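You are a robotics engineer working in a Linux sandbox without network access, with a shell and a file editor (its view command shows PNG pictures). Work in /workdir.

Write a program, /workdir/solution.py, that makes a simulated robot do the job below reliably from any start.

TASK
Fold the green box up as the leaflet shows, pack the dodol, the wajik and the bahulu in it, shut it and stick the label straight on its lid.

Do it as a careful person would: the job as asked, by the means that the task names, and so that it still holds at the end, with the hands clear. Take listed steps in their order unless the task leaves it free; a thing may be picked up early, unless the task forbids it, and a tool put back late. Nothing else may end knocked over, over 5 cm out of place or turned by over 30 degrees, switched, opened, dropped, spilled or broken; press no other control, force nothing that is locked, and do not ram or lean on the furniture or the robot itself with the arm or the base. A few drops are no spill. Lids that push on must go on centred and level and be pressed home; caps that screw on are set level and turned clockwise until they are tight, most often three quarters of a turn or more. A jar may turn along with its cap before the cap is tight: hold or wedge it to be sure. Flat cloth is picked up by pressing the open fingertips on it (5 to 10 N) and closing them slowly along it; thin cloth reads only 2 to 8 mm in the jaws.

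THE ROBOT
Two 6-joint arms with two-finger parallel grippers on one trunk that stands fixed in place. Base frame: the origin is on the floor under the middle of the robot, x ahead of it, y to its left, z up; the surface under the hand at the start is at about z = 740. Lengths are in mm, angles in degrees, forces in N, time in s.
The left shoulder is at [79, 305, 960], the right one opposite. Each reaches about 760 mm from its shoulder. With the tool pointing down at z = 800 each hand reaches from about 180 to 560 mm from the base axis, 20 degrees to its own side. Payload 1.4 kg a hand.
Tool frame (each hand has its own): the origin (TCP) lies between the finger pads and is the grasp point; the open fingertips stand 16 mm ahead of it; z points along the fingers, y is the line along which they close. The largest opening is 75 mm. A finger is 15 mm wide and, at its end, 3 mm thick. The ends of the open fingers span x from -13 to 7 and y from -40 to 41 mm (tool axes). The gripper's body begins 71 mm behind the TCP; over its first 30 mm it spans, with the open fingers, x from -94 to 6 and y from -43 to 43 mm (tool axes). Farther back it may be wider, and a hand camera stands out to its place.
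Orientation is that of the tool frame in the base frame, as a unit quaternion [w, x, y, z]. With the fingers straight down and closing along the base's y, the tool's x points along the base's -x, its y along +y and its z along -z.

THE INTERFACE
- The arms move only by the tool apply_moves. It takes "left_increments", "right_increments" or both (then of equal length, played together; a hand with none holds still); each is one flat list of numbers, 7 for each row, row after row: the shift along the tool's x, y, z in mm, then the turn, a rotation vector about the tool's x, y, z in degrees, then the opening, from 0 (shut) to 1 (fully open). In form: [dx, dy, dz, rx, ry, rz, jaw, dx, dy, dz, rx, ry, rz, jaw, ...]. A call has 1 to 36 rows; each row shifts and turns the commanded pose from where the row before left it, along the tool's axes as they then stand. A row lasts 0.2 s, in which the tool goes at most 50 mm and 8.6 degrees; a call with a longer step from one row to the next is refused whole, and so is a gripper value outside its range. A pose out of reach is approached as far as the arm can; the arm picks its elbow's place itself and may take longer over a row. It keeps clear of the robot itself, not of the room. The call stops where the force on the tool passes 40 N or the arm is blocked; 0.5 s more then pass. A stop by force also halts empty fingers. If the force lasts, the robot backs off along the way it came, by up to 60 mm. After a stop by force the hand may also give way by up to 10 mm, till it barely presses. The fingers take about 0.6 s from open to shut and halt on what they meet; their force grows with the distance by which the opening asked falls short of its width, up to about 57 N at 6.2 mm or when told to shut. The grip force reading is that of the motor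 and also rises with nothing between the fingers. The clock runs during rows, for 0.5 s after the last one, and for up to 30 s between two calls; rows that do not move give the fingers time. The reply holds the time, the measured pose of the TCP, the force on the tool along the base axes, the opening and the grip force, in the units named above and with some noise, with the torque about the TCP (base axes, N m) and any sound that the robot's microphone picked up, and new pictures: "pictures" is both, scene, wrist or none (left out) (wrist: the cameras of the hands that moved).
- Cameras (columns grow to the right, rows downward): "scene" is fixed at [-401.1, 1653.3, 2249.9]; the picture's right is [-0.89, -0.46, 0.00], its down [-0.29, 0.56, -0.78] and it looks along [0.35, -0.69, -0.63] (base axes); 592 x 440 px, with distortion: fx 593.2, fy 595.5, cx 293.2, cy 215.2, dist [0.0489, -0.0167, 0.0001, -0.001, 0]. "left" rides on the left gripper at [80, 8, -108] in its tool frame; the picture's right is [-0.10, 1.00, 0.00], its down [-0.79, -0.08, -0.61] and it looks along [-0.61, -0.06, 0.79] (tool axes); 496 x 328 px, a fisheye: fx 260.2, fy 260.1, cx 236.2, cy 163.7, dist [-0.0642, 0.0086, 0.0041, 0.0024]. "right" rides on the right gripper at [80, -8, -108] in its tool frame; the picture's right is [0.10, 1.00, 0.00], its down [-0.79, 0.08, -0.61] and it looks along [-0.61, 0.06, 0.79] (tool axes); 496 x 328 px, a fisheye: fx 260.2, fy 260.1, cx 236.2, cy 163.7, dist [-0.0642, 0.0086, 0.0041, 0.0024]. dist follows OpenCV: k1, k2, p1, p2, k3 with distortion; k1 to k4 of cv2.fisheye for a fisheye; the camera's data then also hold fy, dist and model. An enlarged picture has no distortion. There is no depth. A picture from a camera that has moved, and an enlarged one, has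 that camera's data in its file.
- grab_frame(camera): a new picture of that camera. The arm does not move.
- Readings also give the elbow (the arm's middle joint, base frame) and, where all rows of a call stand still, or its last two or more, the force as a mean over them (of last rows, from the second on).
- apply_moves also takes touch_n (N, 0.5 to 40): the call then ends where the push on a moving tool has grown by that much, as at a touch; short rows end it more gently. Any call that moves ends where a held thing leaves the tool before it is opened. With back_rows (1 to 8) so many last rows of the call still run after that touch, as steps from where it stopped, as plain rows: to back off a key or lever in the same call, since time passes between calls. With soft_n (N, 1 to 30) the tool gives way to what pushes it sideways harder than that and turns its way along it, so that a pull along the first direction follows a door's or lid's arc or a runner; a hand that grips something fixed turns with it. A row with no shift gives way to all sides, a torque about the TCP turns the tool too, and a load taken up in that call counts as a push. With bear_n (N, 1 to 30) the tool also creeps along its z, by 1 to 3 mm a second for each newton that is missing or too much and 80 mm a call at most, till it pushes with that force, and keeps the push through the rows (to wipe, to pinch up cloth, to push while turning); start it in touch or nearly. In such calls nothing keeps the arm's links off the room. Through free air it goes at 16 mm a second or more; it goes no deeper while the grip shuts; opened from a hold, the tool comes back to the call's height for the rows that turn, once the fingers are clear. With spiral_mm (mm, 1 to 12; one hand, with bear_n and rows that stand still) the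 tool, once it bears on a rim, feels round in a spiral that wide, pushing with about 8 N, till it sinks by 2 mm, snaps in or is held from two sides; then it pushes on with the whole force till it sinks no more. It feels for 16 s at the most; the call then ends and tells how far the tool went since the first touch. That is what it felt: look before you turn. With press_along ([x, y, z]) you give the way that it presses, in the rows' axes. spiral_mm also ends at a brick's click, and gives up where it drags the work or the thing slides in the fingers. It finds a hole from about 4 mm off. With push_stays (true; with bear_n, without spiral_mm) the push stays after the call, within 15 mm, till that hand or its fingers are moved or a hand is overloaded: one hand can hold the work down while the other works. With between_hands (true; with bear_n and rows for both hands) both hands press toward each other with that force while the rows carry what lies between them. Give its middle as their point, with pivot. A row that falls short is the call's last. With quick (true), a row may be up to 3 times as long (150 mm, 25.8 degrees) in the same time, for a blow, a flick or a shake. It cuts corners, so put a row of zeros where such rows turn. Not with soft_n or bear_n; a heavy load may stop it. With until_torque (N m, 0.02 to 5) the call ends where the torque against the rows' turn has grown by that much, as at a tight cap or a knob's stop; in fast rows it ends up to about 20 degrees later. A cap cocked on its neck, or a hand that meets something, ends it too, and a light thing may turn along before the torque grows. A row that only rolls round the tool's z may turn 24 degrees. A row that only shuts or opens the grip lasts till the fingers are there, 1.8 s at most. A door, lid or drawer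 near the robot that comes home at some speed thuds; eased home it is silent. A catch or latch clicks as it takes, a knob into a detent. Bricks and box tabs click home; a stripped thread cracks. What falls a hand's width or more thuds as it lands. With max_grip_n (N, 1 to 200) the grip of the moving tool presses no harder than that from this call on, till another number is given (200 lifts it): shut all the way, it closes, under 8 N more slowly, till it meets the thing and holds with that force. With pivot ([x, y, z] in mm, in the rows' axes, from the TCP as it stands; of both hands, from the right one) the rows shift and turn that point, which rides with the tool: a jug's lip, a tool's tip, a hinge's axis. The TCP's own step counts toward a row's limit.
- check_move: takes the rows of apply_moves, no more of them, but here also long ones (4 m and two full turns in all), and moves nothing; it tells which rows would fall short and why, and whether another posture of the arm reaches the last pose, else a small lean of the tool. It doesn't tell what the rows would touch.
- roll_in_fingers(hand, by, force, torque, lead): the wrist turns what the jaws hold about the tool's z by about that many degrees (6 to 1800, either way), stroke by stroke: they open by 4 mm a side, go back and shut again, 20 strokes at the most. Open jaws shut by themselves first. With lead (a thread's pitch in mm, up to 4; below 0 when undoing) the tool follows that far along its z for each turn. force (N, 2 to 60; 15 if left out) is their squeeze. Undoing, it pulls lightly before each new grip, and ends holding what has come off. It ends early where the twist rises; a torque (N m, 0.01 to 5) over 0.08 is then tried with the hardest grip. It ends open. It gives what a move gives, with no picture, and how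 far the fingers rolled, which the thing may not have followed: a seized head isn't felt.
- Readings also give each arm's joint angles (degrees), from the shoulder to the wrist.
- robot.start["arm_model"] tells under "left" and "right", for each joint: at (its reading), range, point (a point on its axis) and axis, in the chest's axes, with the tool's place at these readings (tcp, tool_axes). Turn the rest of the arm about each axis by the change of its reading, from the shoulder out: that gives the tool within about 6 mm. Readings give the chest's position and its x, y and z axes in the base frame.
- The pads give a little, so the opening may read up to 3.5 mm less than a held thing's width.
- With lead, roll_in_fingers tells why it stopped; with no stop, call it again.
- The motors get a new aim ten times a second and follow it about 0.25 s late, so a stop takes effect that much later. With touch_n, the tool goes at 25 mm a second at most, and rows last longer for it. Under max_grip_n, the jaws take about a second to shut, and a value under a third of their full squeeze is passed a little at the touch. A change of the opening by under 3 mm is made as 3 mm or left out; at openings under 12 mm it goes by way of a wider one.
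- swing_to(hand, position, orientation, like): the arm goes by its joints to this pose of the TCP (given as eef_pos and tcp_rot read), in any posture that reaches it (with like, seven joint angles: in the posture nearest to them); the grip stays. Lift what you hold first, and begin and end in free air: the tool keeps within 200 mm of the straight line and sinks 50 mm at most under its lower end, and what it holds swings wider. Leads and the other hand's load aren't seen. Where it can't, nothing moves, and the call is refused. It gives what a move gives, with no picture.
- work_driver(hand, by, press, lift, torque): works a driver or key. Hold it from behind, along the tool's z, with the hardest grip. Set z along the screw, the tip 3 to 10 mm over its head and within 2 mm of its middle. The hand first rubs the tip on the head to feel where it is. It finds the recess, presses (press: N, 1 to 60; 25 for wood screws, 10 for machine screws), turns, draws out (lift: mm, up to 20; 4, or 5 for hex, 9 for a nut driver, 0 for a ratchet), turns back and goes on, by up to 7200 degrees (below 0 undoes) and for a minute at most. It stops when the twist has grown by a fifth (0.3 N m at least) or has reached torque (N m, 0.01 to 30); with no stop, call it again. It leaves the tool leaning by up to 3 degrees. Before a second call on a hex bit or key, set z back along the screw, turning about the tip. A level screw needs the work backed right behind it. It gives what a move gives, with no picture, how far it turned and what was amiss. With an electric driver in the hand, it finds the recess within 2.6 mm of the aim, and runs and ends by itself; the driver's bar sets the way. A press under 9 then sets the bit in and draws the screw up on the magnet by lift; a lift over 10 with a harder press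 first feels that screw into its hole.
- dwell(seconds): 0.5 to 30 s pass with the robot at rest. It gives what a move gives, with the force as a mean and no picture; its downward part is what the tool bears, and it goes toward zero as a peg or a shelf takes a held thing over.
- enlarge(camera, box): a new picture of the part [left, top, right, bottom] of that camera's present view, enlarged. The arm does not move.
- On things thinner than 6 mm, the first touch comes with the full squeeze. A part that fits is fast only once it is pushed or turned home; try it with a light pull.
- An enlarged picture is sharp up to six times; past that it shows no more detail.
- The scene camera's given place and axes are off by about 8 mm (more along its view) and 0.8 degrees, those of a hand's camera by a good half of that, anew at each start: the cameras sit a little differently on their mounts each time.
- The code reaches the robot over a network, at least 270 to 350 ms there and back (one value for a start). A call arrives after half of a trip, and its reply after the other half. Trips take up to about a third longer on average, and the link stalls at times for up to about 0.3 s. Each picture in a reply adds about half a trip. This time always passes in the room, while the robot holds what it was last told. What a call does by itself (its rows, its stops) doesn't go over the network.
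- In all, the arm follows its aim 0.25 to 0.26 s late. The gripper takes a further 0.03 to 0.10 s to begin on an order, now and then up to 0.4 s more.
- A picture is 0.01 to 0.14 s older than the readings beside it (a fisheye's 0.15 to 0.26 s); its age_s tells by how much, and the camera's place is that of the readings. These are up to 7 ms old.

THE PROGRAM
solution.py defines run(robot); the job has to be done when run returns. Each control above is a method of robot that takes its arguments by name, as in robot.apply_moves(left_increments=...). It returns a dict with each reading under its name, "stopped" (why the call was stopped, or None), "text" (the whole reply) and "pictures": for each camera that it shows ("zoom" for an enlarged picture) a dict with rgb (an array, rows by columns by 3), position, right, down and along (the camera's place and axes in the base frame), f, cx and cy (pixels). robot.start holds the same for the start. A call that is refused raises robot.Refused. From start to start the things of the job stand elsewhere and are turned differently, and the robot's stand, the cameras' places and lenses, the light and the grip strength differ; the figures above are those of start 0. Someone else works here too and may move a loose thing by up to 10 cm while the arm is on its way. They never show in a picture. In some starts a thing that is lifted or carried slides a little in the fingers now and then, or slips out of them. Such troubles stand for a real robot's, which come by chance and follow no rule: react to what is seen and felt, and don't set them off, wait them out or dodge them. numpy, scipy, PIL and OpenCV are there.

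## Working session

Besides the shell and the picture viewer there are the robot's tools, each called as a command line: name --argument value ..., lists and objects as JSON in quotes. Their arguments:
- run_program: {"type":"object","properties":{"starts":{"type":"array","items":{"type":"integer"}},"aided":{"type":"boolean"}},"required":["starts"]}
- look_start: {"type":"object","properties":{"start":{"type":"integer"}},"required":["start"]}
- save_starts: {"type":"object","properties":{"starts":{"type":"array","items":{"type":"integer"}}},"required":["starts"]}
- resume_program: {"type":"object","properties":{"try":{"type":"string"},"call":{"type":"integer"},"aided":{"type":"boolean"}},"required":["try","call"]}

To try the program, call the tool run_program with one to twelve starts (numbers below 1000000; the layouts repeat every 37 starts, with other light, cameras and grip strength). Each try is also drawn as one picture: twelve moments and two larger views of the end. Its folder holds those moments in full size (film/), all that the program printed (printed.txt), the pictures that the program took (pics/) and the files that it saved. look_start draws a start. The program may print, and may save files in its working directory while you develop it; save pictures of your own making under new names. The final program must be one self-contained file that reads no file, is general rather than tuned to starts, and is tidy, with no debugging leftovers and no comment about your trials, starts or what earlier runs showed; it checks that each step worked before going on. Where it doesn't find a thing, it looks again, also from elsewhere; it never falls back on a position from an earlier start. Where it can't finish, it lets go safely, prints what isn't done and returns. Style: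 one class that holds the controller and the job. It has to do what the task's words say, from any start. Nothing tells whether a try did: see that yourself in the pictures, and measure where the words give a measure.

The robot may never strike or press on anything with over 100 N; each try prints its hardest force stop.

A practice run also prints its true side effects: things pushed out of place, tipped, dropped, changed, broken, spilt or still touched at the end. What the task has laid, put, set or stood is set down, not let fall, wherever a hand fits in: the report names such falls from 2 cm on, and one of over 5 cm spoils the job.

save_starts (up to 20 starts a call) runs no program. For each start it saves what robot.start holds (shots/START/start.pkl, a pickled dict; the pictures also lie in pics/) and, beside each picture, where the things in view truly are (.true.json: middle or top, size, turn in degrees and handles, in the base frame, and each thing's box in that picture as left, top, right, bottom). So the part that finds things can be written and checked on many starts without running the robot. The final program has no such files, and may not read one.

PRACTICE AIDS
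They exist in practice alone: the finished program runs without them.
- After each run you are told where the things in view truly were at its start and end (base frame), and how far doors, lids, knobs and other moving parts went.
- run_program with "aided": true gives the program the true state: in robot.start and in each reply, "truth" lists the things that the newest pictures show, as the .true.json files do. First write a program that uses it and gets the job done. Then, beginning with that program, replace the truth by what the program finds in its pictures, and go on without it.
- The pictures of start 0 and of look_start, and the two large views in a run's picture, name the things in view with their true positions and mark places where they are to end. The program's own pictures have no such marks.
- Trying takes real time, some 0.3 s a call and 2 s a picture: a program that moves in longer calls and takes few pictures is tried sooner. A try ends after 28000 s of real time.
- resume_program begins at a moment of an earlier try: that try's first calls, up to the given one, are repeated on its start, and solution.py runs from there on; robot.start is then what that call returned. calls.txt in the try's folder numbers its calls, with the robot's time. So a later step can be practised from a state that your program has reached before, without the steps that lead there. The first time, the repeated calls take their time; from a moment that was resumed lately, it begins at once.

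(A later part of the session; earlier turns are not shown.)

```bash
cd /workdir; grep -h "out of reach" runs/04[02]_*/out.txt | grep STOPPED | sed -E 's/.*STOPPED (\w+) hand.*\(row ([0-9]+): (.*); short by ([0-9.]+) mm and ([0-9.]+) deg.*/\1 r\2 \3 \4mm \5d/; s/the arm would meet the//' | tr '\n' ';' | cut -c1-2200; echo; awk '/=== lift the lid/{f=1} /=== push left front/{exit} f' runs/042_start37/out.txt | grep -v '^steps' | sed -E 's/ (lfe|rfe|liw|riw|lwt|rwt)=[-0-9.]+//g; s/ +/ /g; s/err\[[^]]*\]//g' | cut -c1-250 | head -40
```

```text
right r1  other arm 19.0mm 4.0d;right r5 joint 4 at its end (1 is at the shoulder) 8.0mm 0.0d;right r6  robot's body 13.0mm 2.0d;right r6  robot's body 9.0mm 2.0d;right r6  robot's body 6.0mm 1.0d;right r6  robot's body 12.0mm 2.0d;right r6  robot's body 11.0mm 2.0d;right r4  other arm 4.0mm 3.0d;left r1  other arm 11.0mm 1.0d;right r5  other arm 13.0mm 5.0d;left r2  other arm 4.0mm 0.0d;right r17  other arm 31.0mm 1.0d;left r2  other arm 10.0mm 0.0d;left r1  other arm 42.0mm 1.0d;left r2  robot's body 8.0mm 2.0d;right r1 the arm can't take that pose from this posture 10.0mm 0.0d;left r1  robot's body 19.0mm 6.0d;right r3  other arm 5.0mm 0.0d;left r1  other arm 25.0mm 2.0d;left r1  other arm 31.0mm 1.0d;right r8  other arm 5.0mm 1.0d;left r1  other arm 16.0mm 1.0d;left r26  other arm 9.0mm 1.0d;left r19  other arm 28.0mm 7.0d;left r15  other arm 36.0mm 0.0d;left r4 joint 4 at its end (1 is at the shoulder) 38.0mm 1.0d;left r3  other arm 4.0mm 0.0d;left r2 joint 4 at its end (1 is at the shoulder) 33.0mm 0.0d;right r33  other arm 8.0mm 1.0d;left r1  other arm 31.0mm 5.0d;left r4  robot's body 4.0mm 0.0d;right r1  other arm 10.0mm 2.0d;right r3  other arm 4.0mm 0.0d;left r9  other arm 11.0mm 2.0d;left r10  other arm 12.0mm 2.0d;left r7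  other arm 12.0mm 1.0d;left r12 joint 4 at its end (1 is at the shoulder) 14.0mm 0.0d;right r28  other arm 17.0mm 2.0d;right r2  other arm 5.0mm 0.0d;left r1  other arm 38.0mm 2.0d;left r1  other arm 42.0mm 8.0d;left r1  other arm 14.0mm 5.0d;right r23  other arm 6.0mm 2.0d;right r27  other arm 7.0mm 2.0d;right r25  other arm 8.0mm 2.0d;right r12  other arm 6.0mm 0.0d;

=== lift the lid by right t=387.4 cost -44 along [-6.4 -3.4 -6.9] box [ 326.7 143.6 -126.7] 
 look right [137] hits 224 0.79 misfit 2 place [ 326.7 143. -126.6] 0.1s
 STOPPED stopped in row 14 (right hand): the held thing left the tool; the commanded pose is now the measured one
[141] pinch t=411.2 | r tip[-28.9 240.3 36.6]  F[ 4.1 -0.6 0.6] w4.3 g7 | l tip[-152.3 -0.1 1.9]  F[ 2.4 -1.4 18.9] w0.0 g43 B332,144,742,-126,0 fw=84.0 lbe=0.6 l=2.1 rlw=0.6 tf=56.1
 STOPPED right hand out of reach, approached as far as the arm can row 28 (row 28: the arm would meet the other arm; short by 17.0 mm and 2.0 degrees)
SNAG the arm stopped: right hand out of reach, approached as far as the arm canrow 28 (row 28: the arm would meet the other arm; short by 17.0 mm and 2.0 degrees)
 look right [146] hits 147 0.63 misfit 1 place [ 286.4 183.8 -133.3] NEW back=-46(87)~11.4 lid=0(5)~7.0 tuck=29(3)~7.0 1.4s
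 ANCHOR right False [ 0.3 -0.1 -0.1 -0.1 -0.5 -0.1] 3.0
 look right [149] hits 264 0.82 misfit 0 place [ 288.2 178.7 -137.6] NEW back=86(86)~0.8 rbe=-6(0)~2.5 2.0s
=== push left back ear by left t=427.4 cost -34 along [ 5.4 5.4 -6.4] box [ 288.2 178.7 -137.6] 
 ANCHOR left False [ 0. 0. 0. -0.6 0. -0.3] 15.100000000000023
 look left [152] hits 90 0.57 misfit 1 place [ 287.7 178.4 -137.6] rbe=-6(0)~3.8 0.4s
 STOPPED stopped in row 10 (right hand): the arm was blocked; the commanded pose is now the measured one
SNAG the arm stopped: stopped in row 10 (right hand): the arm was blocked; the commanded pose is now the measured one
 look left [160] NONE 4.1s
 ANCHOR right False [ 0. 0.1 -0.1 0.5 -0.6 0.4] 6.5
 STOPPED right hand out of reach, approached as far as the arm can row 2 (row 2: the arm would meet the other arm; short by 5.0 mm and 0.0 degrees)
 look left [163] hits 156 0.56 misfit 3 place [ 289.4 275.7 -105.4] NEW back=108(114)~0.9 lid=3(-6)~1.3 lbe=71(-5)~11.2 lw=-0(-60)~7.0 2.7s
 STOPPED left hand out of reach, approached as far as the arm can row 1 (row 1: the arm would meet the other arm; short by 38.0 mm and 2.0 degrees)
 look right [165] hits 143 0.71 misfit 20 place [ 289.3 273.7 -104.8] back=108(114)~1.4 lid=3(-6)~1.4 lbe=-2(-5)~12.0 lw=-0(-60)~7.0 0.5s
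 ANCHOR left True [0. 0. 0. 0. 0. 0.] 0.0
 STOPPED left hand out of reach, approached as far as the arm can row 1 (row 1: the arm would meet the other arm; short by 42.0 mm and 8.0 degrees)
 look left [168] hits 173 0.71 misfit 9 place [ 288.9 274. -104.9] back=108(114)~0.8 lid=3(-6)~1.1 tuck=-2(2)~0.9 lbe=-2(-5)~12.0 lw=-0(-60)~7.0 0.3s
 ANCHOR left True [0. 0. 0. 0. 0. 0.] 0.0
 STOPPED left hand out of reach, approached as far as the arm can row 1 (row 1: the arm would meet the other arm; short by 14.0 mm and 5.0 degrees)
 look left [171] hits 166 0.76 misfit 17 place [ 288.4 274. -104.9] back=108(112)~0.8 lid=3(-6)~1.1 tuck=-6(2)~1.3 lbe=-2(-5)~12.0 li=29(26)~1.8 lw=-0(-57)~7.0 ri=20(24)~1.5 8.9s
 ANCHOR left False [-0.1 -0.1 0. -0.4 -0. -0.3] 5.2000000000000455
 ANCHOR right False [-0.2 0.1 0.1 0.3 0.1 0.9] 1.0
 look right [176] NONE 9.4s
 look left [178] NONE 10.7s
 look left [180] NONE 8.7s
 look right [182] hits 279 0.58 misfit 73 place [276.1 300.8 -90.7] NEW back=71(74)~0.7 lid=2(-8)~1.0 tuck=-6(2)~1.2 lbe=-1(-5)~1.3 li=32(26)~2.1 lw=-1(-56)~5.7 ri=20(24)~2.3 7.1s
 INSPECT True {'lid': (2, -8), 'left wing': (-1, -56)}
=== push back by left t=527.5 cost -35 along [ 3.1 -3.1 -9. ] box [276.1 300.8 -90.7] 
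SNAG the left hand has no free way
 look left [187] hits 285 0.68 misfit 119 place [274.7 311. -91.4] NEW back=74(74)~0.7 tuck=-6(2)~1.3 lw=73(-56)~1.1 3.9s
 INSPECT True {'left wing': (73, -56)}
=== push right back ear by right t=549.0 cost -58 along [-6.4 -1.3 -7.5] box [274.7 311. -91.4] 
 look right [189] NONE 4.8s
[192] over t=587.7 | r tip[80.3 30.7 37.5]  F[ 3.9 -1.9 1.1] w0.0 g43 | l tip[-126.2 -0.4 13.2]  F[-1.5 -3.1 26.6] w44.8 g0 B279,309,749,-91,8 bw=65.3 lbe=-4.6 low=2.6 rbe=130.4 rlw=0.6 row=1.1
```

```bash
cd /workdir; awk '/=== push lid by left t=978/{f=1} f' runs/042_start23/out.txt | grep -v '^steps' | sed -E 's/ (lfe|rfe|lwt|rwt)=[-0-9.]+//g; s/ +/ /g; s/err\[[^]]*\]//g' | cut -c1-250 | head -24; cat ex/x2.py | head -80
```

```text
=== push lid by left t=978.8 cost -55 along [ 5.4 -5.4 -6.4] box [444. 111.8 -30.3] 
 look left [305] hits 161 0.63 misfit 2 place [444.9 111.6 -30.3] (80)~2.5 lt=-6(0)~2.4 li=44(39)~2.3 0.8s
 STOPPED stopped in row 11 (right hand): the arm was blocked (hand on something outside); the commanded pose is now the measured one
SNAG the arm stopped: stopped in row 11 (right hand): the arm was blocked (hand on something outside); the commanded pose is now the measured one
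 look left [312] hits 116 0.65 misfit 1 place [443.2 113.5 -30.4] NEW lid=0(-1)~2.9(80)~2.5 lt=-6(0)~3.0 li=44(39)~3.2 1.4s
=== push lid by left t=1007.7 cost -55 along [ 5.4 -5.4 -6.4] box [443.2 113.5 -30.4] 
 ANCHOR right False [ 0.1 0.1 0. 0.2 -0.8 0.4] 8.0
 look left [316] hits 155 0.65 misfit 2 place [444.2 112.4 -30.5] (80)~2.5 lt=-5(0)~2.4 li=45(39)~2.3 0.8s
 STOPPED stopped in row 11 (right hand): the arm was blocked (hand on something outside); the commanded pose is now the measured one
SNAG the arm stopped: stopped in row 11 (right hand): the arm was blocked (hand on something outside); the commanded pose is now the measured one
 look left [323] hits 116 0.63 misfit 2 place [442.4 113. -31. ] NEW lid=1(-1)~2.6(80)~2.5 lt=-5(0)~3.0 li=45(39)~3.2 rbe=87(84)~1.6 0.9s
=== roll left by left t=1037.9 cost -56 along [ 1.9 6.9 -6.9] box [442.4 113. -31. ] 
 ANCHOR right False [ 0. 0. 0. 0.5 -0.3 0.1] 4.0
 look left [327] hits 173 0.89 misfit 2 place [443.3 111.8 -30.7] (80)~1.8 lt=-7(0)~2.3 li=43(39)~2.2 rbe=87(84)~2.4 0.1s
 STOPPED stopped in row 11 (right hand): the arm was blocked (hand on something outside); the commanded pose is now the measured one
SNAG the arm stopped: stopped in row 11 (right hand): the arm was blocked (hand on something outside); the commanded pose is now the measured one
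 look left [334] hits 199 0.88 misfit 2 place [441.7 111.1 -31.5] NEW(80)~7.0 lo=46(47)~1.1 lt=-6(0)~2.9 li=45(39)~3.2 rbe=88(84)~2.3 0.3s
=== roll left by left t=1067.3 cost -54 along [ 1.9 6.9 -6.9] box [441.7 111.1 -31.5] 
 ANCHOR right False [ 0.3 -0. -0.1 -0.2 -1. 0.8] 3.400000000000091
 look left [338] hits 197 0.93 misfit 2 place [442.4 112.6 -31.4] (80)~2.1 lt=-7(0)~2.6 li=44(39)~2.6 rbe=88(84)~2.5 0.1s
 STOPPED stopped in row 11 (right hand): the arm was blocked (hand on something outside); the commanded pose is now the measured one
SNAG the arm stopped: stopped in row 11 (right hand): the arm was blocked (hand on something outside); the commanded pose is now the measured one
 look left [345] hits 205 0.87 misfit 2 place [440.1 112.5 -31.7] NEW(80)~7.0 lo=47(47)~1.0 lt=-7(0)~2.9 li=44(39)~3.2 rbe=88(84)~2.0 0.3s
=== roll left by left t=1092.7 cost -52 along [ 1.9 6.9 -6.9] box [440.1 112.5 -31.7] 
import glob
def _begin(s, job):
    c = vars(s).setdefault('count', {}); key = job.step.title
    if key.split()[0] in ('roll', 'raise', 'shut', 'lift', 'bend', 'push'): c[key] = c.get(key, 0) + (1 if key[:4] in 'roll shut' else .4)
    g = job.step.goals[job.index, 0]
    say(f"=== {job.step.title} by {job.hand} t={s.reply['t']} cost {job.cost:.0f} along {g[:3, 2] * 10} box {s.box_places[-1]}", 'to %s' % np.r_[job.way[-1, :2, 3], heading(job.way[-1])] if hasattr(job, 'way') else ''); Packer.begin(s, job)
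def _play(s, job, phase, **o):
    Packer.play(s, job, phase, **o); phase = phase if isinstance(phase, str) else 'f%.0f' % phase[0]['force'][2]; s.state(phase, job.hand, *([job.holder.hand] if job.holding else []))
    if re.search(SNAP, job.step.title + ':' + phase): zoom(s, s.where(job.hand)[:3, 3], job.step.title + ':' + phase)
def zoom(s, point, tag='', half=46):
    if SIM(s): return
    c = s.robot.start['pictures']['scene']; u, v = np.clip(project(c, carry(inv(camera_pose(c)), point)), 50, (540, 390))
    r = s.robot.enlarge(camera='scene', box=[int(u - half), int(v - half * .75), int(u + half), int(v + half * .75)])
    im = cv2.resize(r['pictures']['zoom']['rgb'][..., ::-1], (400, 300), interpolation=cv2.INTER_AREA); cv2.putText(im, f'{s.robot.n} {tag}', (4, 14), 0, .45, (0, 255, 255), 1); cv2.imwrite(f'z{s.robot.n:04d}.png', im)
Dev.begin, Dev.play = _begin, _play
SNAP = '^(roll|raise|bend|peel|lay|shut).*:(over|down|squeeze|leave|on|off|home|press|away)'
def _recover(s, e): say('SNAG', e); Packer.recover(s, e)
Dev.recover = _recover
def print(*a): pass
def SIM(p): return 'err' in vars(p.robot.r)
def _fit_mount(p, view):
    if not SIM(p): return Packer.fit_mount(p, view)
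    h = view.hand; a = p.arms[h]
    a.mean[12:18] = a.learnt[12:18] = p.robot.r.err[h][12:18] + p.random.normal(0, 1, 6) * np.repeat((.08, .5), 3); a.weight[12:18, 12:18] = np.diag(np.repeat((.1, .6), 3) ** -2.)
Dev.fit_mount = _fit_mount
def true_pose_of(p, name, z=TABLE):
    t = p.robot.truth[name]; return vars(p).get('offset', np.eye(4)) @ planar(*t['centre'][:2], t['yaw'], z)
def report_things(p):
    for name, (far, place) in [*p.things.items(), *((k, (0, p.box @ v)) for k, v in p.packed.items())]:
        key = {'feeder': 'label feeder'}.get(name, name)
        if key in p.robot.truth:
            d = inv(true_pose_of(p, key)) @ place; say(f'   thing {name} far {far:.0f} at {place[:2, 3]} {heading(place):.0f} off {d[:2, 3]} {wrap(2 * heading(d)) / 2:.1f}')
def start_up(p):
    p.get_bearings(); t = p.robot.truth['green box']; p.offset = p.box @ inv(planar(*t['centre'][:2], t['yaw']))
    say('edge', p.table_edge, 'offset', p.offset[:2, 3], heading(p.offset), 't', p.reply['t']); report_things(p)
def checkpoint(p, k):
    if SIM(p):
        v, p.views = p.views, []; log = p.robot.r.__dict__.pop('log', None)
        pickle.dump((p.__dict__ | dict(robot=None), p.robot.r, p.robot.n), open(f'ck{k}.pkl', 'wb')); p.views = v; p.robot.r.log = log
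    else: pickle.dump((p.__dict__ | dict(robot=None, views=[]), p.robot.start, p.robot.truth, p.robot.n), open(f'ck{k}_call{p.robot.n}.pkl', 'wb')); p.dump()
def true_place(s):
    M = true_pose_of(s, 'green box'); return np.r_[M[:2, 3], heading(M)]
def TN(n): return 'green box ' + {'front': 'front wall', 'back': 'back wall', 'tuck': 'tuck flap'}.get(n, n.replace('inner', 'inner wall').replace('outer', 'outer wall').replace('top', 'wall top').replace('wing', 'lid wing'))
def _inspect(s, h, after, *more):
    s.robot.lately = set(); ok = Packer.inspect(s, h, after, *more); off = wrap(s.box_places[-1] - true_place(s))
    fresh = [n for n in list(s.panels)[1:] if TN(n) in s.robot.lately]
    bad = {n: (round(s.angles[n]), round(s.now(n))) for n in fresh if 'top' not in n and abs(s.flap_angle(n) - s.now(n) - (s.now(n.replace('inner', 'top')) if 'inner' in n else 0)) > 9 + 5 * ('wing' in n or 'ear' in n)}
    if norm(off * (1, 1, 3)) > 12 and 'green box' in s.robot.lately: bad['place'] = off
    if bad or not ok: say('   INSPECT', ok, bad)
    if bad and CHEAT:
        s.angles.update({n: s.now(n) for n in fresh}); s.unsure = dict.fromkeys(s.unsure, 2.)
        if 'place' in bad: s.box_places.append(true_place(s)); s.adjust(); s.touched = True; s.look(h)
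    return ok
CHEAT = False
def _anchor(s, h):
    a = s.read_pose(h); t = s.reply['t']; Packer.anchor(s, h); say('   ANCHOR', h, s.arms[h].adrift, six(inv(a) @ s.read_pose(h)), s.reply['t'] - t)
Dev.anchor = _anchor
Dev.inspect = _inspect
def _persist(s, lack, one_try, tries):
    def f():
        s.k = vars(s).get('k', 0) + 1; checkpoint(s, s.k); say(f'steps {s.k} {lack}')
        if s.reply['t'] > LIMIT or s.k > STEPS or max([0, *vars(s).get('count', {}).values()]) > REPEAT: raise Over
        try: return one_try()
        except (Snag, Over): raise
        except Exception: say(traceback.format_exc()); s.errors = vars(s).get('errors', 0) + 1; raise Snag('error') if s.errors < 3 else Over
    Packer.persist(s, lack, f, tries)
Dev.persist = _persist
def stages(p):
    p.persist('fold', p.fold_tray, 75); say('TRAY DONE')
    for name in SWEETS: p.persist(name, lambda: p.pack(name), 12); report_things(p)
    try: p.persist('shut', p.shut_lid, 20)
    except (Snag, Over) as e:
        say('SHUT FAILED', repr(e)); p.count = {}
        if p.angles['lid'] < 70: raise
    p.persist('label', p.stick_label, 6); p.inspect('left', {'lid': 90}); say('ALL DONE')
def experiment(p, first=0):
    if not first: start_up(p); checkpoint(p, 0)
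    try: stages(p)
    except (Over, Snag) as e: say('END', repr(e))
```

```bash
cd /workdir; cat > an31.py <<'E'
import re,sys,glob,collections
C=collections.Counter(); T=collections.Counter()
for f in sorted(sum((glob.glob(f'runs/{a}/out.txt') for a in sys.argv[1:]),[])):
    t=''; h=''
    for l in open(f):
        if l.startswith('==='):
            m=re.match(r'=== (.*) by (left|right) t=',l); t,h=m[1],m[2]; t=re.sub(r'(left|right) ?| from .*| at -?\d+','',t); T[t]+=1
        if l.startswith('SNAG'):
            k=re.sub(r'SNAG |the arm stopped: |stopped in row \d+ |; the commanded.*|, approached as far.*?: |; short by.*| \(the readings.*|the arm would |the force on the tool passed its','',l.strip())
            k=k.replace(h+' hand','W').replace(('left' if h=='right' else 'right')+' hand','H')
            C[t,k[:70]]+=1
for (t,k),n in sorted(C.items()): print(f'{t}({T[t]}): {n} {k}')
E
python3 an31.py '04[02]_*'; grep -l check_move ex/*.py src_*/* *.py sim/*.py 2>/dev/null | head; grep -h -m2 check_move runs/*/calls.txt 2>/dev/null | head -3 | cut -c1-200
```

```text
bend tuck by wing(10): 1 no step can be done with the box where it is
bend tuck by wing(10): 2 the H has no free way
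fold front(37): 3 (W):  limit at 40 N
fold front(37): 1 (W):  limit at 44 N
fold front(37): 3 the flap is not in the fingers
fold inner(27): 1 no step can be done with the box where it is
lay the label(4): 1 W out of reachmeet the other arm
lever front(26): 1 (W):  limit at 40 N
lever inner(40): 5 W out of reachmeet the robot's body
lever tuck(28): 2 (W): the arm was blocked (hand on something outside)
lift the lid(27): 1 (W): the arm was blocked (forearm on the other arm)
lift the lid(27): 5 W out of reachmeet the other arm
lift the lid(27): 3 no step can be done with the box where it is
lift the lid(27): 2 the flap is not in the fingers
make room(10): 1 (W): the held thing left the tool
push back(21): 1 the W has no free way
push back(21): 1 the box is not as it was
push back ear(46): 1 (H): the arm was blocked
push back ear(46): 1 (W):  limit at 40 N
push back ear(46): 1 W out of reachmeet the other arm
push back ear(46): 2 the box is not as it was
push front ear(55): 8 H out of reachmeet the other arm
push front ear(55): 1 W out of reachmeet the other arm
push front ear(55): 1 the H has no free way
push lid(4): 2 (H): the arm was blocked (hand on something outside)
put the dodol(11): 2 the wajik is not in the fingers
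put the wajik(12): 1 (W): the held thing left the tool
put the wajik(12): 10 no step can be done with the box where it is
raise (33): 1 (W): the arm was blocked
raise (33): 1 W out of reachmeet the other arm
raise (33): 46 no step can be done with the box where it is
raise (33): 2 the flap is not in the fingers
roll (37): 4 (H): the arm was blocked (hand on something outside)
roll (37): 2 (H): the held thing left the tool
roll (37): 1 W out of reachjoint 4 at its end (1 is at the shoulder)
roll (37): 1 the box is not as it was
roll (37): 1 the dodol is not in the fingers
shut the lid(14): 2 W out of reachmeet the other arm
slide by front(126): 1 H out of reachmeet the other arm
slide by front(126): 3 no step can be done with the box where it is
slide by front(126): 1 the flap is not in the fingers
slide by inner(22): 39 no step can be done with the box where it is
ex/x3.py
e8.py
7 3.1 s check_move
2 3.5 s check_move
3 3.8 s check_move
```

```bash
cd /workdir; grep -n -B2 -A6 check_move ex/x3.py | cut -c1-220 | head -40; grep -l check_move runs/*/calls.txt; grep -h -i -A3 "short\|reach" $(grep -l check_move runs/*/calls.txt | sed 's/calls.txt/printed.txt/') 2>/dev/null | cut -c1-300 | head -20
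```

```text
13-        P = np.concatenate([a.told[None], G[:n]]) @ shift(0, 0, -TIP); jaw = R.choice([0., 1.])
14-        rows = [[*s[3:], *s[:3], 1.] for s in six(inv(P[:-1]) @ P[1:])]
15:        try: r = p.robot.check_move(**{h + '_increments': np.ravel(rows).tolist()})
16-        except p.robot.Refused as e: r = dict(text=str(e))
17-        out.append((h, G[:n], {k: v for k, v in r.items() if isinstance(v, str)}))
18-    pickle.dump(out, open('probe.pkl', 'wb')); say(len(out))
runs/003_start8/calls.txt
runs/014_start9/calls.txt
runs/023_start9/calls.txt
{'stopped': None, 'text': 'right hand would fall short: row 2 (row 2: joint 4 at its end (1 is at the shoulder); short by 238.0 mm and 0.0 degrees; no clear posture reaches the last pose from here)', 'right hand would fall short': 'row 2 (row 2: joint 4 at its end (1 is at the shoulder); short by 23
```

```bash
cd /workdir; cat src/50_pack.py
```

```text
    # ---------------------------------------------------------------- packing

    @staticmethod
    def sweet_grips():
        """The poses of a hand on a sweet, and their costs."""
        lean, offset = choices(GRIP_LEANS, GRIP_OFFSETS)
        return placed(spin(Z, 90) @ spin(Y, 180 + lean), np.c_[0 * lean, offset, 3 + 0 * lean],
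                      np.c_[-6.3 * np.sign(lean), 0 * lean, 0 * lean]), abs(lean) / 4 + abs(offset) / 3

    def sweet_step(self, title, name, places, costs, jaws, grips=None):
        """A hand comes down to a sweet at one of some places (box frame), changes its opening and goes up again."""
        poses, grip_costs = self.sweet_grips()
        k, grip = choices(range(len(places)), range(len(poses)) if grips is None else grips)
        goals = places[k] @ poses[grip]
        lifts = ((0, -36, 92), (0, -4, 72), (0, -2, 24)) if title == "put" else ((0, 0, 55), (0, 0, 24))
        ways = [to(shift(lift) @ goals, step=20) for lift in lifts]
        step = self.step(f"{title} the {name}", self.put, costs[k] + grip_costs[grip], (name, *self.packed),
                         above=[dict(ways[0], jaw=jaws[0])], near=ways[1:], down=[to(goals, step=8)],
                         jaw=[to(jaw=jaws[1], rows=2)], up=[dict(way) for way in ways[::-1]])
        step.grips, step.name, step.places, step.down = grip, name, places[k], goals
        return step

    def takes(self, name, grips=None, askew=False):
        """The jobs that take a sweet off the table, the best first. Askew, the fingers turn it as they close."""
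        yaw, roll = choices((0, 16, -16, 32, -32), (0, 9, -9)) if askew else np.zeros((2, 1))
        turns = pose(spin(Z, yaw) @ spin(Y, roll), np.outer(abs(roll) / 2.6, Z))
        places = inv(self.box) @ self.things[name][1] @ np.vstack([turns, pose(spin(Z, 180)) @ turns])
        step = self.sweet_step("take", name, places, np.tile(abs(yaw) / 2 + abs(roll), 2), (OPEN if askew else 68, SWEET[0]), grips)
        return sorted((job for h in HANDS for job in self.variants(step, h, self.box, 0, 60)), key=lambda job: job.cost)

    def take(self, job):
        """Takes a sweet with a light grip, after a last look at it from above."""
        h, name = job.hand, job.step.name
        planned = self.things[name][1]
        self.approach(job)
        view = self.shoot(h)
        seen = view.found.get(name)
        if seen is None and self.sweet_at(view, name, carry(planned, np.outer((-34, -27, 27, 34), Y) + SWEET * Z)).sum() > 1:
            seen = planned
        if seen is None or norm(seen[:3, 3] - planned[:3, 3]) > 20:
            raise Snag(f"the {name} is not where it was")
        turn = wrap(2 * (heading(seen) - heading(planned))) / 2
        job.place = planar(*seen[:2, 3], heading(planned) + turn) @ inv(planned) @ self.box
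        for phase in ("near", "down"):
            self.play(job, phase)
            self.settle(h)
        self.arms[h].load = 40
        self.play(job, "jaw", max_grip_n=SWEET_GRIP)
        self.await_jaws(h)
        self.note(name, None)
        self.check_grip(h, name)
        self.play(job, "up")
        self.check_grip(h, name)

    def nudge_step(self, name, side, end):
        """Shut fingers push a sweet's long side, in the middle or at one end, to where it is easier to take."""
        place, shoulder = self.things[name][1], self.arms["left"].points[0]
        shares = np.array([0, 0.25, 0.5, 0.75, 1])
        moves = swing(-17 * end * Y, Z, 60 * side * end * shares) if end else shift(np.outer(shares, -70 * side * X))
        start, after = (carry(inv(place @ move), shoulder)[:2] for move in moves[[0, -1]])
        turns, tilts = uprights((20, 36, 50, 58))
        turns = spin(Z, np.degrees(np.arctan2(start[1], start[0]))) @ turns
        balls, radii = carry(pose(turns, 8 * Z), self.fingers[:, :3]), self.fingers[:, 3]
        out = SWEET[0] / 2 + np.where(balls[..., 2] - radii < SWEET[2], radii - side * balls[..., 0], 0).max(1).clip(max=13)
        goals = inv(self.box) @ place @ pose(turns, carry(moves, np.c_[side * out, 29 * end + 0 * out, 8 + 0 * out]))
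        clear = shift((inv(self.box) @ place)[:3, 0] * side * 7) @ goals[0]
        costs = tilts / 12 + out / 8 + max(norm(after) - 560, 260 - norm(after), 0) / 2 + abs(unit(after)[0]) * (8 if norm(after) < 625 else -12)
        step = self.step("push the " + name, self.nudge, costs, (name,), above=[to(shift(0, 0, 40) @ clear, jaw=0)], near=[to(clear, step=12)],
                         push=[to(goal, step=9) for goal in goals], leave=[to(shift(0, 0, 50) @ goals[-1])])
        step.name, step.aim = name, place @ moves[-1]
        return step if norm(after) < max(norm(start), 610) else None

    def free_sweet(self, name):
        """Pushes a sweet that can't be taken as it lies, or moves the box away from it."""
        steps = [self.nudge_step(name, side, end) for side in (1, -1) for end in (1, 0, -1)]
        jobs = [self.arrange(step, self.box) for step in steps if step]
        if any(jobs):
            return self.nudge(min(filter(None, jobs), key=lambda job: job.step.costs[job.hand][job.index]))
        self.obstacles[name] = block(self.things[name][1], np.array([170, 170, 200]))
        self.advance([(0, self.spread_step(0))], move=True)

    def nudge(self, job):
        self.approach(job)
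        self.play(job, "near", max_grip_n=200)
        self.settle(job.hand)
        self.play(job, "push")
        self.note(job.step.name, job.step.aim)
        self.play(job, "leave")

    def check_grip(self, h, name):
        if not SWEET[0] - 8 < self.width(h) < SWEET[0] + 5:
            self.arms[h].load = 0
            raise Snag(f"the {name} is not in the fingers")

    def sweet_at(self, view, name, points):
        """Whether a view shows a sweet's wrapper at each of some points."""
        return sample(np.float32(self.wrappers(view)[name]), project(view.camera, carry(inv(self.eye(view)), points)), 0) > 0.5

    def slipped(self, job, view):
        """How far the sweet has slid along itself in the fingers, from where its nearer end is seen."""
        h, step = job.hand, job.step
        sweet = self.where(h) @ inv(step.down[job.index]) @ step.places[job.index]
        way = np.sign(carry(inv(sweet), self.eye(view)[:3, 3])[1])
        offs = np.arange(-18.0, 19)
        height = SWEET[2] * (abs(carry(inv(sweet), self.eye(view)[:3, 3])[1]) < SWEET[1] / 2)
        seen = self.sweet_at(view, step.name, carry(sweet, np.outer(way * (SWEET[1] / 2 + offs), Y) + height * Z))
        return sweet[:3, 1] * way * (offs[seen].max() + 0.5 if seen.any() else 0)

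    def put(self, job):
        """Sets down the sweet that a hand carries."""
        h, a = job.hand, self.arms[job.hand]
        self.begin(job)
        self.check_grip(h, job.step.name)
        job.place = shift(-self.slipped(job, self.shoot(h)) * (1, 1, 0)) @ job.place
        self.play(job, "near")
        self.settle(h)
        self.check_grip(h, job.step.name)
        self.play(job, "down")
        self.move({h: to(force=-1.5 * Z, rows=2)})
        self.note(job.step.name, job.place @ job.step.places[job.index] @ shift(0, 0, -job.step.places[job.index, 2, 3]))
        a.load = 0
        self.play(job, "jaw")
        self.play(job, "up")

    def put_step(self, name, places, costs, takes=None):
        """The step that sets a sweet down at one of some places: with any grip, or with those by which it can be taken."""
        grips = takes and sorted({job.step.grips[job.index] for job in takes})
        step = self.sweet_step("put", name, np.vstack([places, places @ pose(spin(Z, 180))]), np.tile(costs, 2), (SWEET[0], SWEET[0] + 7), grips)
        for h in HANDS if takes else ():
            step.gaps[h][~np.isin(step.grips, [job.step.grips[job.index] for job in takes if job.hand == h])] = -1
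        return step

    def free_spots(self, grips):
        """Poses (box frame) on the free table at which the left hand can take a sweet with one of some grips, and their costs."""
        x, y, yaw = choices(np.arange(self.table_edge + 80, 540, 40), range(100, 520, 40), range(0, 360, 24))
        places = planar(x, y, yaw)
        blocks = [*self.obstacles.values(), *self.box_slabs().values(), block(self.box, np.array([200, 110, 3]))]
        room = np.min([box_distance(carry(inv(frame), places[:, :3, 3] + 30 * Z), low - 200 * Z, high) for frame, low, high in blocks], 0)
        q, spare = self.motor_angles("left", places[:, None] @ self.sweet_grips()[0][grips])
        k = np.flatnonzero((room > 55) & (spare.max(1) > 8))
        k = k[self.room(self.body("left", q[k, spare[k].argmax(1)], OPEN)) > 8]
        costs = self.random.uniform(0, 8, len(k)) - np.minimum(room[k], 130) / 4 - np.minimum(spare[k].max(1), 20) / 2
        best = np.argsort(costs)[:24]
        return inv(self.box) @ places[k[best]], costs[best]

    def shift_sweet(self, take, put, grips):
        """Takes a sweet and sets it down. If that fails with it still held, sets it down on the table."""
        try:
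            self.take(take)
            put.step.run(put)
        except Snag as snag:
            if self.arms[take.hand].load:
                with suppress(Snag):
                    self.check_grip(take.hand, take.step.name)
            self.recover(snag)
            self.inspect(take.hand, {})
            for step in (put.step, self.put_step(take.step.name, *self.free_spots(grips), [take])) * 2:
                step.gaps[take.hand][step.grips != take.step.grips[take.index]], step.gaps[OTHER[take.hand]][:] = -1, -1
                job = self.arms[take.hand].load and self.arrange(step, self.box)
                with suppress(Snag):
                    job and self.put(job)

    def spread_step(self, x):
        """Shut fingers go down between the sweets and open, to make room for one more in the middle."""
        y, flip, lean = choices((4, -4, -12), (1, -1), (0, 14, -14, 24, -24, 32, -32))
        goals = placed(spin(Z, 90 * flip) @ spin(Y, 180 + lean), np.c_[0 * y, y, 8 + 0 * y], np.c_[-6.3 * np.sign(lean), 0 * y, 0 * y])
        return self.step("make room", self.play_all, abs(lean) / 4 + abs(y - 4), tuple(SWEETS), above=[to(shift(x, -24, 80) @ goals, jaw=OPEN)],
                         near=[to(jaw=0, rows=3), to(shift(x, -4, 60) @ goals), to(shift(x, 0, 22) @ goals, step=25)],
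                         down=[to(shift(x, 0, 0) @ goals, step=8)],
                         spread=[to(shift(x * (ROOM - jaw) / ROOM, 0, 0) @ goals, jaw=jaw, rows=2) for jaw in (20, 32, 44, ROOM)],
                         leave=[to(jaw=40, rows=2), to(shift(0, -4, 60) @ goals), to(shift(0, -24, 80) @ goals)])

    def play_all(self, job):
        self.begin(job)
        for phase in list(job.step.phases)[1:]:
            self.play(job, phase, max_grip_n=200)
            if phase == "near":
                self.settle(job.hand)

    def pack(self, name):
        """One try at bringing a sweet into the box, or a step toward it. Tells whether it was there already."""
        if name in self.packed:
            return True
        if self.packed:
            self.view_inside()
        xs = np.arange(-34.0, 35)
        ends = [carry(spot, np.outer((-42, 0, 42), Y))[:, 0] for other, spot in self.packed.items() if other != name]
        room = np.min([abs(xs[:, None] - end).min(1) - SWEET[0] / 2 for end in ends] or [99 - xs], 0)
        x, room = xs[room.argmax()], room.max()
        if 6 < room < (27.5, 26, 0)[min(self.failures.get("make room", 0), 2)]:
            self.advance([(0, self.spread_step(x))])
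            return False
        self.seek(name)
        if name in self.packed:
            return False
        slot = planar(x, 2, 0, 2 * HALF_CARD + SWEET[2] * (room < 26))[None]
        step = self.put_step(name, slot, np.zeros(1))
        grips = np.unique(step.grips[step.gaps["left"] >= min(step.gaps["left"].max(), 1)])
        takes = self.takes(name, grips)
        step = takes and self.put_step(name, slot, np.zeros(1), takes)
        put = step and self.arrange(step, self.box)
        if takes and not put:
            self.advance([(0, step)], move=True)
            return False
        if not put:
            takes = self.takes(name) or self.takes(name, askew=True)
            put = takes and self.arrange(self.put_step(name, *self.free_spots(grips), takes[:12]), self.box)
        if not put:
            self.free_sweet(name)
            return False
        take = next(job for job in takes if job.hand == put.hand and job.step.grips[job.index] == put.step.grips[put.index])
        self.shift_sweet(take, put, grips)
        self.seek(name)
        return False

    # ---------------------------------------------------------------- shutting

    def wing_step(self, name, yaw):
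        """One finger sweeps a wing of the upright lid round and squeezes it toward the lid, which the other finger backs.

        The other hand steadies the lid by its tuck.
        """
        panel, rest, lid = self.panels[name], self.angles[name], self.folded()["lid"]
        flip, lean = choices((1, -1), (40, 30, 48, 55, 20))
        x, costs = panel.axis * flip[:, None], abs(lean - 40) / 5
        lean = lean * np.where(x[:, 1] > 0.5, -1, 1)
        turns = spin(panel.axis, -yaw) @ aimed(-panel.way * cos(lean[:, None]) + x * sin(lean[:, None]), x)
        peak = WING_PEAK
        after = self.set_by(rest, peak, FLAP_TIME)

        def at(a, share=1.0, clear=0, back=0, radius=44, **more):
            frame, wide = self.folded({name: a})[name], max(a, 90)
            jaw = radius * max(sin(wide) / cos(yaw), sin(wide + yaw)) + 3 + (peak - wide) / 10
            tip = np.c_[-6.3 * np.sign(lean), np.sign(turns[:, 2, 1]) * (jaw / 2 + 2.7 * max(cos(a), 0)), 0 * flip]
            point = carry(frame, (panel.hinge + radius * panel.way) * (1, 0, 0) + 178 * Y - clear * Z)
            force = frame[:3, 2] * (1, a < 100, 1) * share * self.moment(name, a if share == 1 else peak) / radius
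            return to(placed(lid[:3, :3] @ turns, point, tip) @ shift(0, 0, -back), jaw=jaw, at=tip, force=force, angles={name: a}, **more)

        angles = [a for a in (15, 30, 45, 60, 75, 90, 105, 120, 134) if rest + 6 < a < peak - 6]
        step = self.step(
            f"bend {name} at {yaw}", self.push, costs, (name, "lid"), True,
            above=[at(rest, 0, 15, 65)], over=[at(rest, 0, 15)] + [at(a, rows=1 + (a > 100)) for a in (rest, *angles, peak)],
            leave=[at(after + (peak - after) * t, t, radius=38 - 6 * t, rows=3) for t in (0.72, 0.35, 0)]
            + [at(after - 6, 0, 8, radius=38), at(after - 6, 0, 8, 60)])
        step.holds, step.after, step.disturbs = dict(over=FLAP_TIME), {name: after}, ["lid", "tuck"]
        ways, _, costs = self.pinch_ways("tuck", (10, -10, 35, -35, 58, -58), (0, 14, -14, 28, -28, 42, -42, 55, -55), self.angles["tuck"], 38, True)
        step.holders, step.hold = self.step("hold", None, costs, ("tuck",), above=ways[:1], on=[dict(ways[1], angles={name: 125})]), 1.0
        return step

    def tuck_step(self, peak):
        """A hand pinches the tuck of the upright lid and turns it over, pressing the box to the table through the lid."""
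        rests = {name: self.angles[name] for name in ("lid", "tuck")}
        start, lid = max(rests["tuck"], 0), max(rests["lid"] - 5, 0)
        ways, grip, costs = self.pinch_ways("tuck", (0, 30, -30, 52, -52, 66, -66), (0, 20, -20, 38, -38, 48, -48, 56, -56, 64, -64, 72, -72, 80, -80), start, 26)
        rest = self.set_by(start, peak, TUCK_TIME)

        def at(a):
            return self.linked("tuck", grip, {"lid": lid, "tuck": a}, rests, PINCH_PRESS)

        step = self.step("fold the tuck", self.fold, costs, ("tuck", "lid"), above=ways[:1], pinch=ways[1:],
                         over=[at(a) for a in np.linspace(start, peak, 9)[1:]], back=[at(a) for a in np.linspace(peak, rest + 8, 4)[1:]],
                         leave=self.letting_go("tuck", grip, {"lid": lid, "tuck": rest + 8}))
        step.seconds, step.after, step.disturbs = TUCK_TIME, {"tuck": rest}, ["lid"]
        return step

    def shut_step(self, heel, bent):
        """The front finger pushes the tuck down till the jaws hold tuck and lid as a wedge. The hand swings the wedge over
        till the tuck's end is behind the front wall and lets the tuck go, and the rear finger pushes the lid home."""
        spot, flip, lean = choices((0, 24, -24, 48, -48), (1, -1), (0, 14, -14, 28, -28))
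        x, costs = X * flip[:, None], abs(lean) / 4 + abs(spot) / 8
        upright = aimed(-Z * cos(lean[:, None]) + x * sin(lean[:, None]), x)
        start, rest, corner = self.angles["lid"], self.angles["tuck"], self.panels["tuck"].hinge * Y
        first, caught = np.clip(start, 28, 48), max(rest + 12, 100)

        def at(angles, tilt, point, finger, jaw, force, **more):
            tip = np.c_[-6.3 * np.sign(lean), finger * np.sign(upright[:, 1, 1]) * jaw / 2, 0 * lean]
            return to(placed(spin(X, tilt) @ upright, point + X * spot[:, None], tip), jaw=jaw, at=tip, force=force, angles=angles, **more)

        def on_tuck(lid, tuck, clear=0, up=0, **more):
            angles = {"lid": lid, "tuck": tuck}
            frames = self.folded(angles)
            front, rear, normal = carry(frames["tuck"], corner + 43 * Y), carry(frames["lid"], corner - heel * Y), frames["lid"][:3, 2]
            tilt = np.clip(np.degrees(np.arctan2(*(rear - front)[:0:-1])), -14, 36)
            jaw = (rear - front) @ normal / (spin(X, tilt) @ Y @ normal) + clear
            push = frames["tuck"][:3, 2] * self.moment("tuck", tuck) / 43 if clear else normal * self.moment("lid", lid) / 90 - Z * 1.2
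            return at(angles, tilt, front + up * Z, -1, min(jaw, OPEN), push, **more)

        def on_lid(lid, back, tilt=0, jaw=OPEN, up=0, press=0.8, **more):
            point = carry(self.folded({"lid": lid})["lid"], corner - back * Y)
            return at({"lid": lid, "tuck": 90 + (90 - lid) * 0.7}, tilt, point + up * Z, 1, jaw, -Z * press, **more)

        above = on_tuck(start, rest, OPEN, 55)
        step = self.step(
            "shut the lid", self.shut, costs, ("lid", "tuck"), above=[above], near=[on_tuck(start, rest, OPEN, 12)],
            over=[on_tuck(start + (first - start) * t, rest + (caught - rest) * t ** 1.5, 12 - 9 * t, rows=2) for t in (0, 0.25, 0.5, 0.75, 1)],
            down=[on_tuck(max(lid, first), np.interp(lid, (first, first + 16), (caught, bent)) if lid < 52 else bent, rows=2)
                  for lid in range(32, 73, 5)],
            home=[on_lid(lid, heel, tilt, jaw, rows=3) for lid, tilt, jaw in ((72, 30, 38), (75, 20, 46), (78, 10, 55), (82, 0, 64))]
            + [on_lid(90, heel - 6, press=3.5, rows=5), to(rows=2)],
            press=[on_lid(90, heel - 6, press=LID_PRESS, rows=4)],
            leave=[on_lid(90, heel - 6, press=0, rows=4), on_lid(90, heel - 6, up=70, press=0)],
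            away=[dict(above, angles={"lid": 45})])
        step.after, step.disturbs, tuck = {"lid": 90}, ["tuck"], self.set_by(rest, bent, 6)
        step.mishaps = [{"lid": lid, "tuck": tuck if lid < 60 else 90 + (90 - lid) * 0.7} for lid in (15, 30, 46, 66, 78)]
        return step

    def shut(self, job):
        h = job.hand
        self.begin(job)
        for phase in ("near", "over", "down", "home"):
            self.play(job, phase, max_grip_n=200)
            if phase != "home":
                self.settle(h)
        if self.where(h)[2, 3] < self.arms[h].goal[2, 3] + 3:
            self.angles.update(tuck=90, back=91)
            self.play(job, "press")
            self.wait(FLAP_TIME)
        self.play(job, "leave")
        self.play(job, "away")

    def press_step(self, title, points, force):
        """Shut fingertips press straight down on some points, one after the other."""
        turns, tilts = uprights()
        ways = []
        for point in points:
            ways += [to(pose(turns, point + 14 * Z), force=0 * Z, rows=2), to(pose(turns, point), force=-2 * Z, rows=2),
                     to(force=-force * Z, rows=2), to(rows=2), to(pose(turns, point + 14 * Z), force=0 * Z, rows=3)]
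        return self.step(title, self.play_all, tilts / 3, tuple(self.panels), above=[to(pose(turns, points[0] + 70 * Z), jaw=OPEN)],
                         near=[to(jaw=0, rows=3), to(pose(turns, points[0] + 15 * Z))], press=ways,
                         leave=[to(pose(turns, points[-1] + 70 * Z))])

    def shut_lid(self):
        """One try at shutting the lid, at a place where it can then be labelled. Tells whether it was shut already."""
        a = self.angles
        if a["lid"] > 86:
            return True
        steps = []
        if a["lid"] < 20:
            steps = [(abs(yaw) / 10, self.wing_step(side + " wing", yaw)) for side in HANDS if a[side + " wing"] < 82 for yaw in (0, 18, -18)]
            steps = steps or [(rank, self.tuck_step(peak)) for rank, peak in ((0, 102), (1, 95)) if a["tuck"] < 48]
        if a["lid"] > 64 and not self.failures.get("press the lid home"):
            steps = [(0, self.press_step("press the lid home", [LID - 40 * Y + x * X for x in (0, 55, -55)], 15))]
            steps[0][1].after = {"lid": 90}
        if not steps:
            bent, lay = 138 + min(a["lid"], 40) / 5, self.lay_step(dict.fromkeys(self.peels(), 0))
            steps = [(abs(heel - 48), self.shut_step(heel, bent)) for heel in (48, 52, 44)]
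            for _, step in steps:
                step.needs = [lay] * (self.slack < 12)
            self.failures.pop("press the lid home", 0)
        self.advance(steps)
        return False

    # ---------------------------------------------------------------- labelling

    @staticmethod
    def label_grips(places):
        """Poses of a hand that holds the end of a label at some places; their slopes, kinds of hold, and costs."""
        flips, leans = choices((1, -1), (0, 18, -18, 33, -33, -48, -62))
        k, slope, kind = choices(range(len(places)), (45, 35, 55, 65, 76), range(len(flips)))
        turns = aimed(Y * cos(slope[:, None]) - Z * sin(slope[:, None]), X * flips[kind, None]) @ spin(Y, leans[kind])
        return places[k], pose(turns, -LABEL_GRIP * Y), slope, kind, abs(slope - 42) / 1.5 + abs(leans[kind]) / 3.5

    def peel_step(self, draw):
        """A hand pinches the end of the label that stands out from the feeder, and takes the label off, drawing it back by a share."""
        places, grips, _, kinds, costs = self.label_grips((inv(self.box) @ self.things["label"][1])[None])
        step = self.step("peel the label", self.peel, costs, ("label", "feeder"),
                         above=[to(places @ grips @ shift(0, 0, -48 - 12 * draw), jaw=44)], near=[to(places @ grips @ shift(0, 0, -25))],
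                         on=[to(places @ grips)], pinch=[to(jaw=22, rows=2), to(places @ grips @ shift(0, 0, -1), jaw=0, rows=4)],
                         off=[to(places @ shift(0, -back * draw, up) @ grips, step=6) for back, up in ((6, 8), (18, 30), (30, 85))])
        step.kinds = kinds
        return step

    def peels(self):
        """The best job that takes the label, for each hand and each kind of hold."""
        for step in map(self.peel_step, (1, 0, -0.6)):
            jobs = {(h, step.kinds[job.index]): job for h in HANDS for job in self.variants(step, h, self.box, 0, 72)[::-1]}
            if jobs:
                return jobs
        return {}

    def peel(self, job):
        h = job.hand
        self.approach(job)
        for phase in ("near", "on"):
            self.play(job, phase)
            self.settle(h)
        self.play(job, "pinch", max_grip_n=200)
        self.play(job, "off")
        self.arms[h].load, self.label_hold = 40, (h, job.step.kinds[job.index])

    def lay_step(self, holds):
        """The label's free end is set on the lid and the rest lowered after it; the other hand holds it while the fingers leave.

        holds: the hands and kinds of hold to choose from, with their costs.
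        """
        places, grips, slopes, kinds, costs = self.label_grips(planar(*LID[:2], np.array([0, 180]), LID[2]))
        free = LABEL[1] / 2 + LABEL_GRIP

        def at(angle, up=0, back=0, jaw=0, **more):
            lifts = np.c_[0 * slopes, LABEL_DRAG + free * (1 - cos(angle)) - back + jaw / 2 * sin(slopes),
                          free * sin(angle) + up + (3 + jaw / 2) * cos(slopes)]
            return to(places @ shift(lifts) @ grips, jaw=jaw, **more)

        step = self.step("lay the label", self.lay, costs, tuple(self.panels), True,
                         above=[at(slopes, 40, angles={"lid": 90, "tuck": 90})], near=[at(slopes, 12)],
                         down=[at(slopes * share, step=6) for share in (1, 0.75, 0.5, 0.25, 0)] + [to(force=-2 * Z, rows=2)],
                         leave=[at(0 * slopes, 1, 0, 20, force=0 * Z, rows=3), at(0 * slopes, 3, 34, 20, step=5), at(0 * slopes, 60, 50, 20)])
        step.spots, step.hold = [LID + (x, y, 0) for x in (0, 16, -16) for y in (-32, -22, 22, 32)], 7.0
        step.held_from = -4
        for h in HANDS:
            extra = np.array([holds.get((h, kind), np.inf) for kind in kinds])
            step.gaps[h][np.isinf(extra)], step.costs[h] = -1, step.costs[h] + extra.clip(max=0)
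        step.kinds = kinds
        return step

    def lay_job(self, holds):
        """The best way to lay a label that is held in one of some ways: with the other hand's help, or else without."""
        step = self.lay_step(holds)
        for step.held in True, False:
            job = self.arrange(step, self.box)
            if job:
                return job
        raise Snag("the label can't be brought to the lid")

    def lay(self, job):
        self.begin(job)
        self.play(job, "near")
        self.settle(job.hand)
        self.arms[job.hand].load = 0
        self.play(job, "down")
        if job.holder:
            with suppress(Snag):
                self.hold(job)
        self.play(job, "leave")
        self.end(job)

    def label_on_lid(self):
        """Looks at the shut box from above. Returns the label's pose in the box frame, if it lies on the lid."""
        for h in "right", "left", "right":
            view = self.view_of(h, self.box @ shift(LID), np.array([150, 100, 0]), (200, 270))
            if view and self.look(h, view):
                place = self.spot_label(view, carry(self.box, LID), 45, True)
                return None if place is None else inv(self.box) @ place
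        raise Snag("the lid can't be seen")

    def stick_label(self):
        """One try at taking the label to the lid, or at rubbing it on once it lies there. Tells whether that is done."""
        if not any(a.load for a in self.arms.values()):
            place = self.label_on_lid()
            if place is not None:
                spots = carry(place, [(x, y, 0) for x, y in ((0, 0), (-19, 29), (19, 29), (19, 0), (19, -29), (-19, -29), (-19, 0))])
                return self.advance([(0, self.press_step("press the label on", spots, 7))])
            self.seek_label()
            peels = self.peels()
            lay = self.lay_job({hold: job.cost for hold, job in peels.items()})
            self.peel(peels[lay.hand, lay.step.kinds[lay.index]])
        self.lay(self.lay_job({self.label_hold: 0}))
        return False
```

```bash
cd /workdir; sed -n '140,172p' runs/042_start37/calls.txt | tr '\n' ';'; echo; python3 - <<'E'
import pickle,glob,re,collections
for f in glob.glob('runs/*/probe.pkl'):
    o=pickle.load(open(f,'rb')); print(f,len(o))
    c=collections.Counter(re.sub(r'\d+(\.\d+)?','N',x[2]['text'])[:200] for x in o)
    for k,n in c.most_common(8): print(n,k)
E
grep -n "out of reach\|fall short" sim/*.py | cut -c1-200
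```

```text
140 408.2 s apply_moves;141 411.2 s apply_moves;142 417.6 s apply_moves;143 419.2 s apply_moves;144 420.6 s apply_moves;145 422.5 s apply_moves;146 422.8 s grab_frame;147 425.5 s swing_to;148 427.4 s apply_moves;149 427.7 s grab_frame;150 442.5 s swing_to;151 445.5 s apply_moves;152 445.8 s grab_frame;153 450.0 s apply_moves;154 452.9 s apply_moves;155 454.6 s apply_moves;156 455.9 s apply_moves;157 457.8 s apply_moves;158 459.6 s apply_moves;159 462.4 s apply_moves;160 462.7 s grab_frame;161 468.9 s swing_to;162 470.1 s apply_moves;163 470.5 s grab_frame;164 474.4 s apply_moves;165 474.8 s grab_frame;166 476.9 s apply_moves;167 477.2 s grab_frame;168 479.4 s apply_moves;169 479.7 s grab_frame;170 484.6 s swing_to;171 487.6 s apply_moves;172 488.6 s swing_to;
runs/023_start9/probe.pkl 123
16 every row is in reach
11 left hand would fall short: row N, N, N, N, N, N, N, N, N, N, N, N, N, N, N, N, N, N, N, N, N, N, N, N, N, N, N, N, N, N, N, N, N, N, N (row N: the arm would meet the robot's body; short by N mm and N
10 left hand would fall short: row N, N, N, N, N, N, N, N, N, N (row N: the arm would meet the robot's body; short by N mm and N degrees; no clear posture reaches the last pose from here)
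7 left hand would fall short: row N, N, N, N, N, N, N (row N: the arm would meet the robot's body; short by N mm and N degrees; no clear posture reaches the last pose from here)
7 left hand would fall short: row N, N, N, N, N, N, N, N, N, N, N (row N: the arm would meet the robot's body; short by N mm and N degrees; no clear posture reaches the last pose from here)
7 left hand would fall short: row N, N, N, N, N, N, N, N, N (row N: the arm would meet the robot's body; short by N mm and N degrees; no clear posture reaches the last pose from here)
6 left hand would fall short: row N, N, N, N, N, N, N, N, N, N, N, N (row N: the arm would meet the robot's body; short by N mm and N degrees; no clear posture reaches the last pose from here)
5 left hand would fall short: row N, N, N, N, N, N, N, N (row N: the arm would meet the robot's body; short by N mm and N degrees; no clear posture reaches the last pose from here)
runs/014_start9/probe.pkl 199
sim/sim.py:129:                if spare < -3: s.warn(h + ' out of reach', -spare)Traceback (most recent call last):
  File "<stdin>", line 4, in <module>
    self.update(iterable, **kwds)
    ~~~~~~~~~~~^^^^^^^^^^^^^^^^^^
    _count_elements(self, iterable)
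    ~~~~~~~~~~~~~~~^^^^^^^^^^^^^^^^
  File "<stdin>", line 4, in <genexpr>
TypeError: list indices must be integers or slices, not str
```

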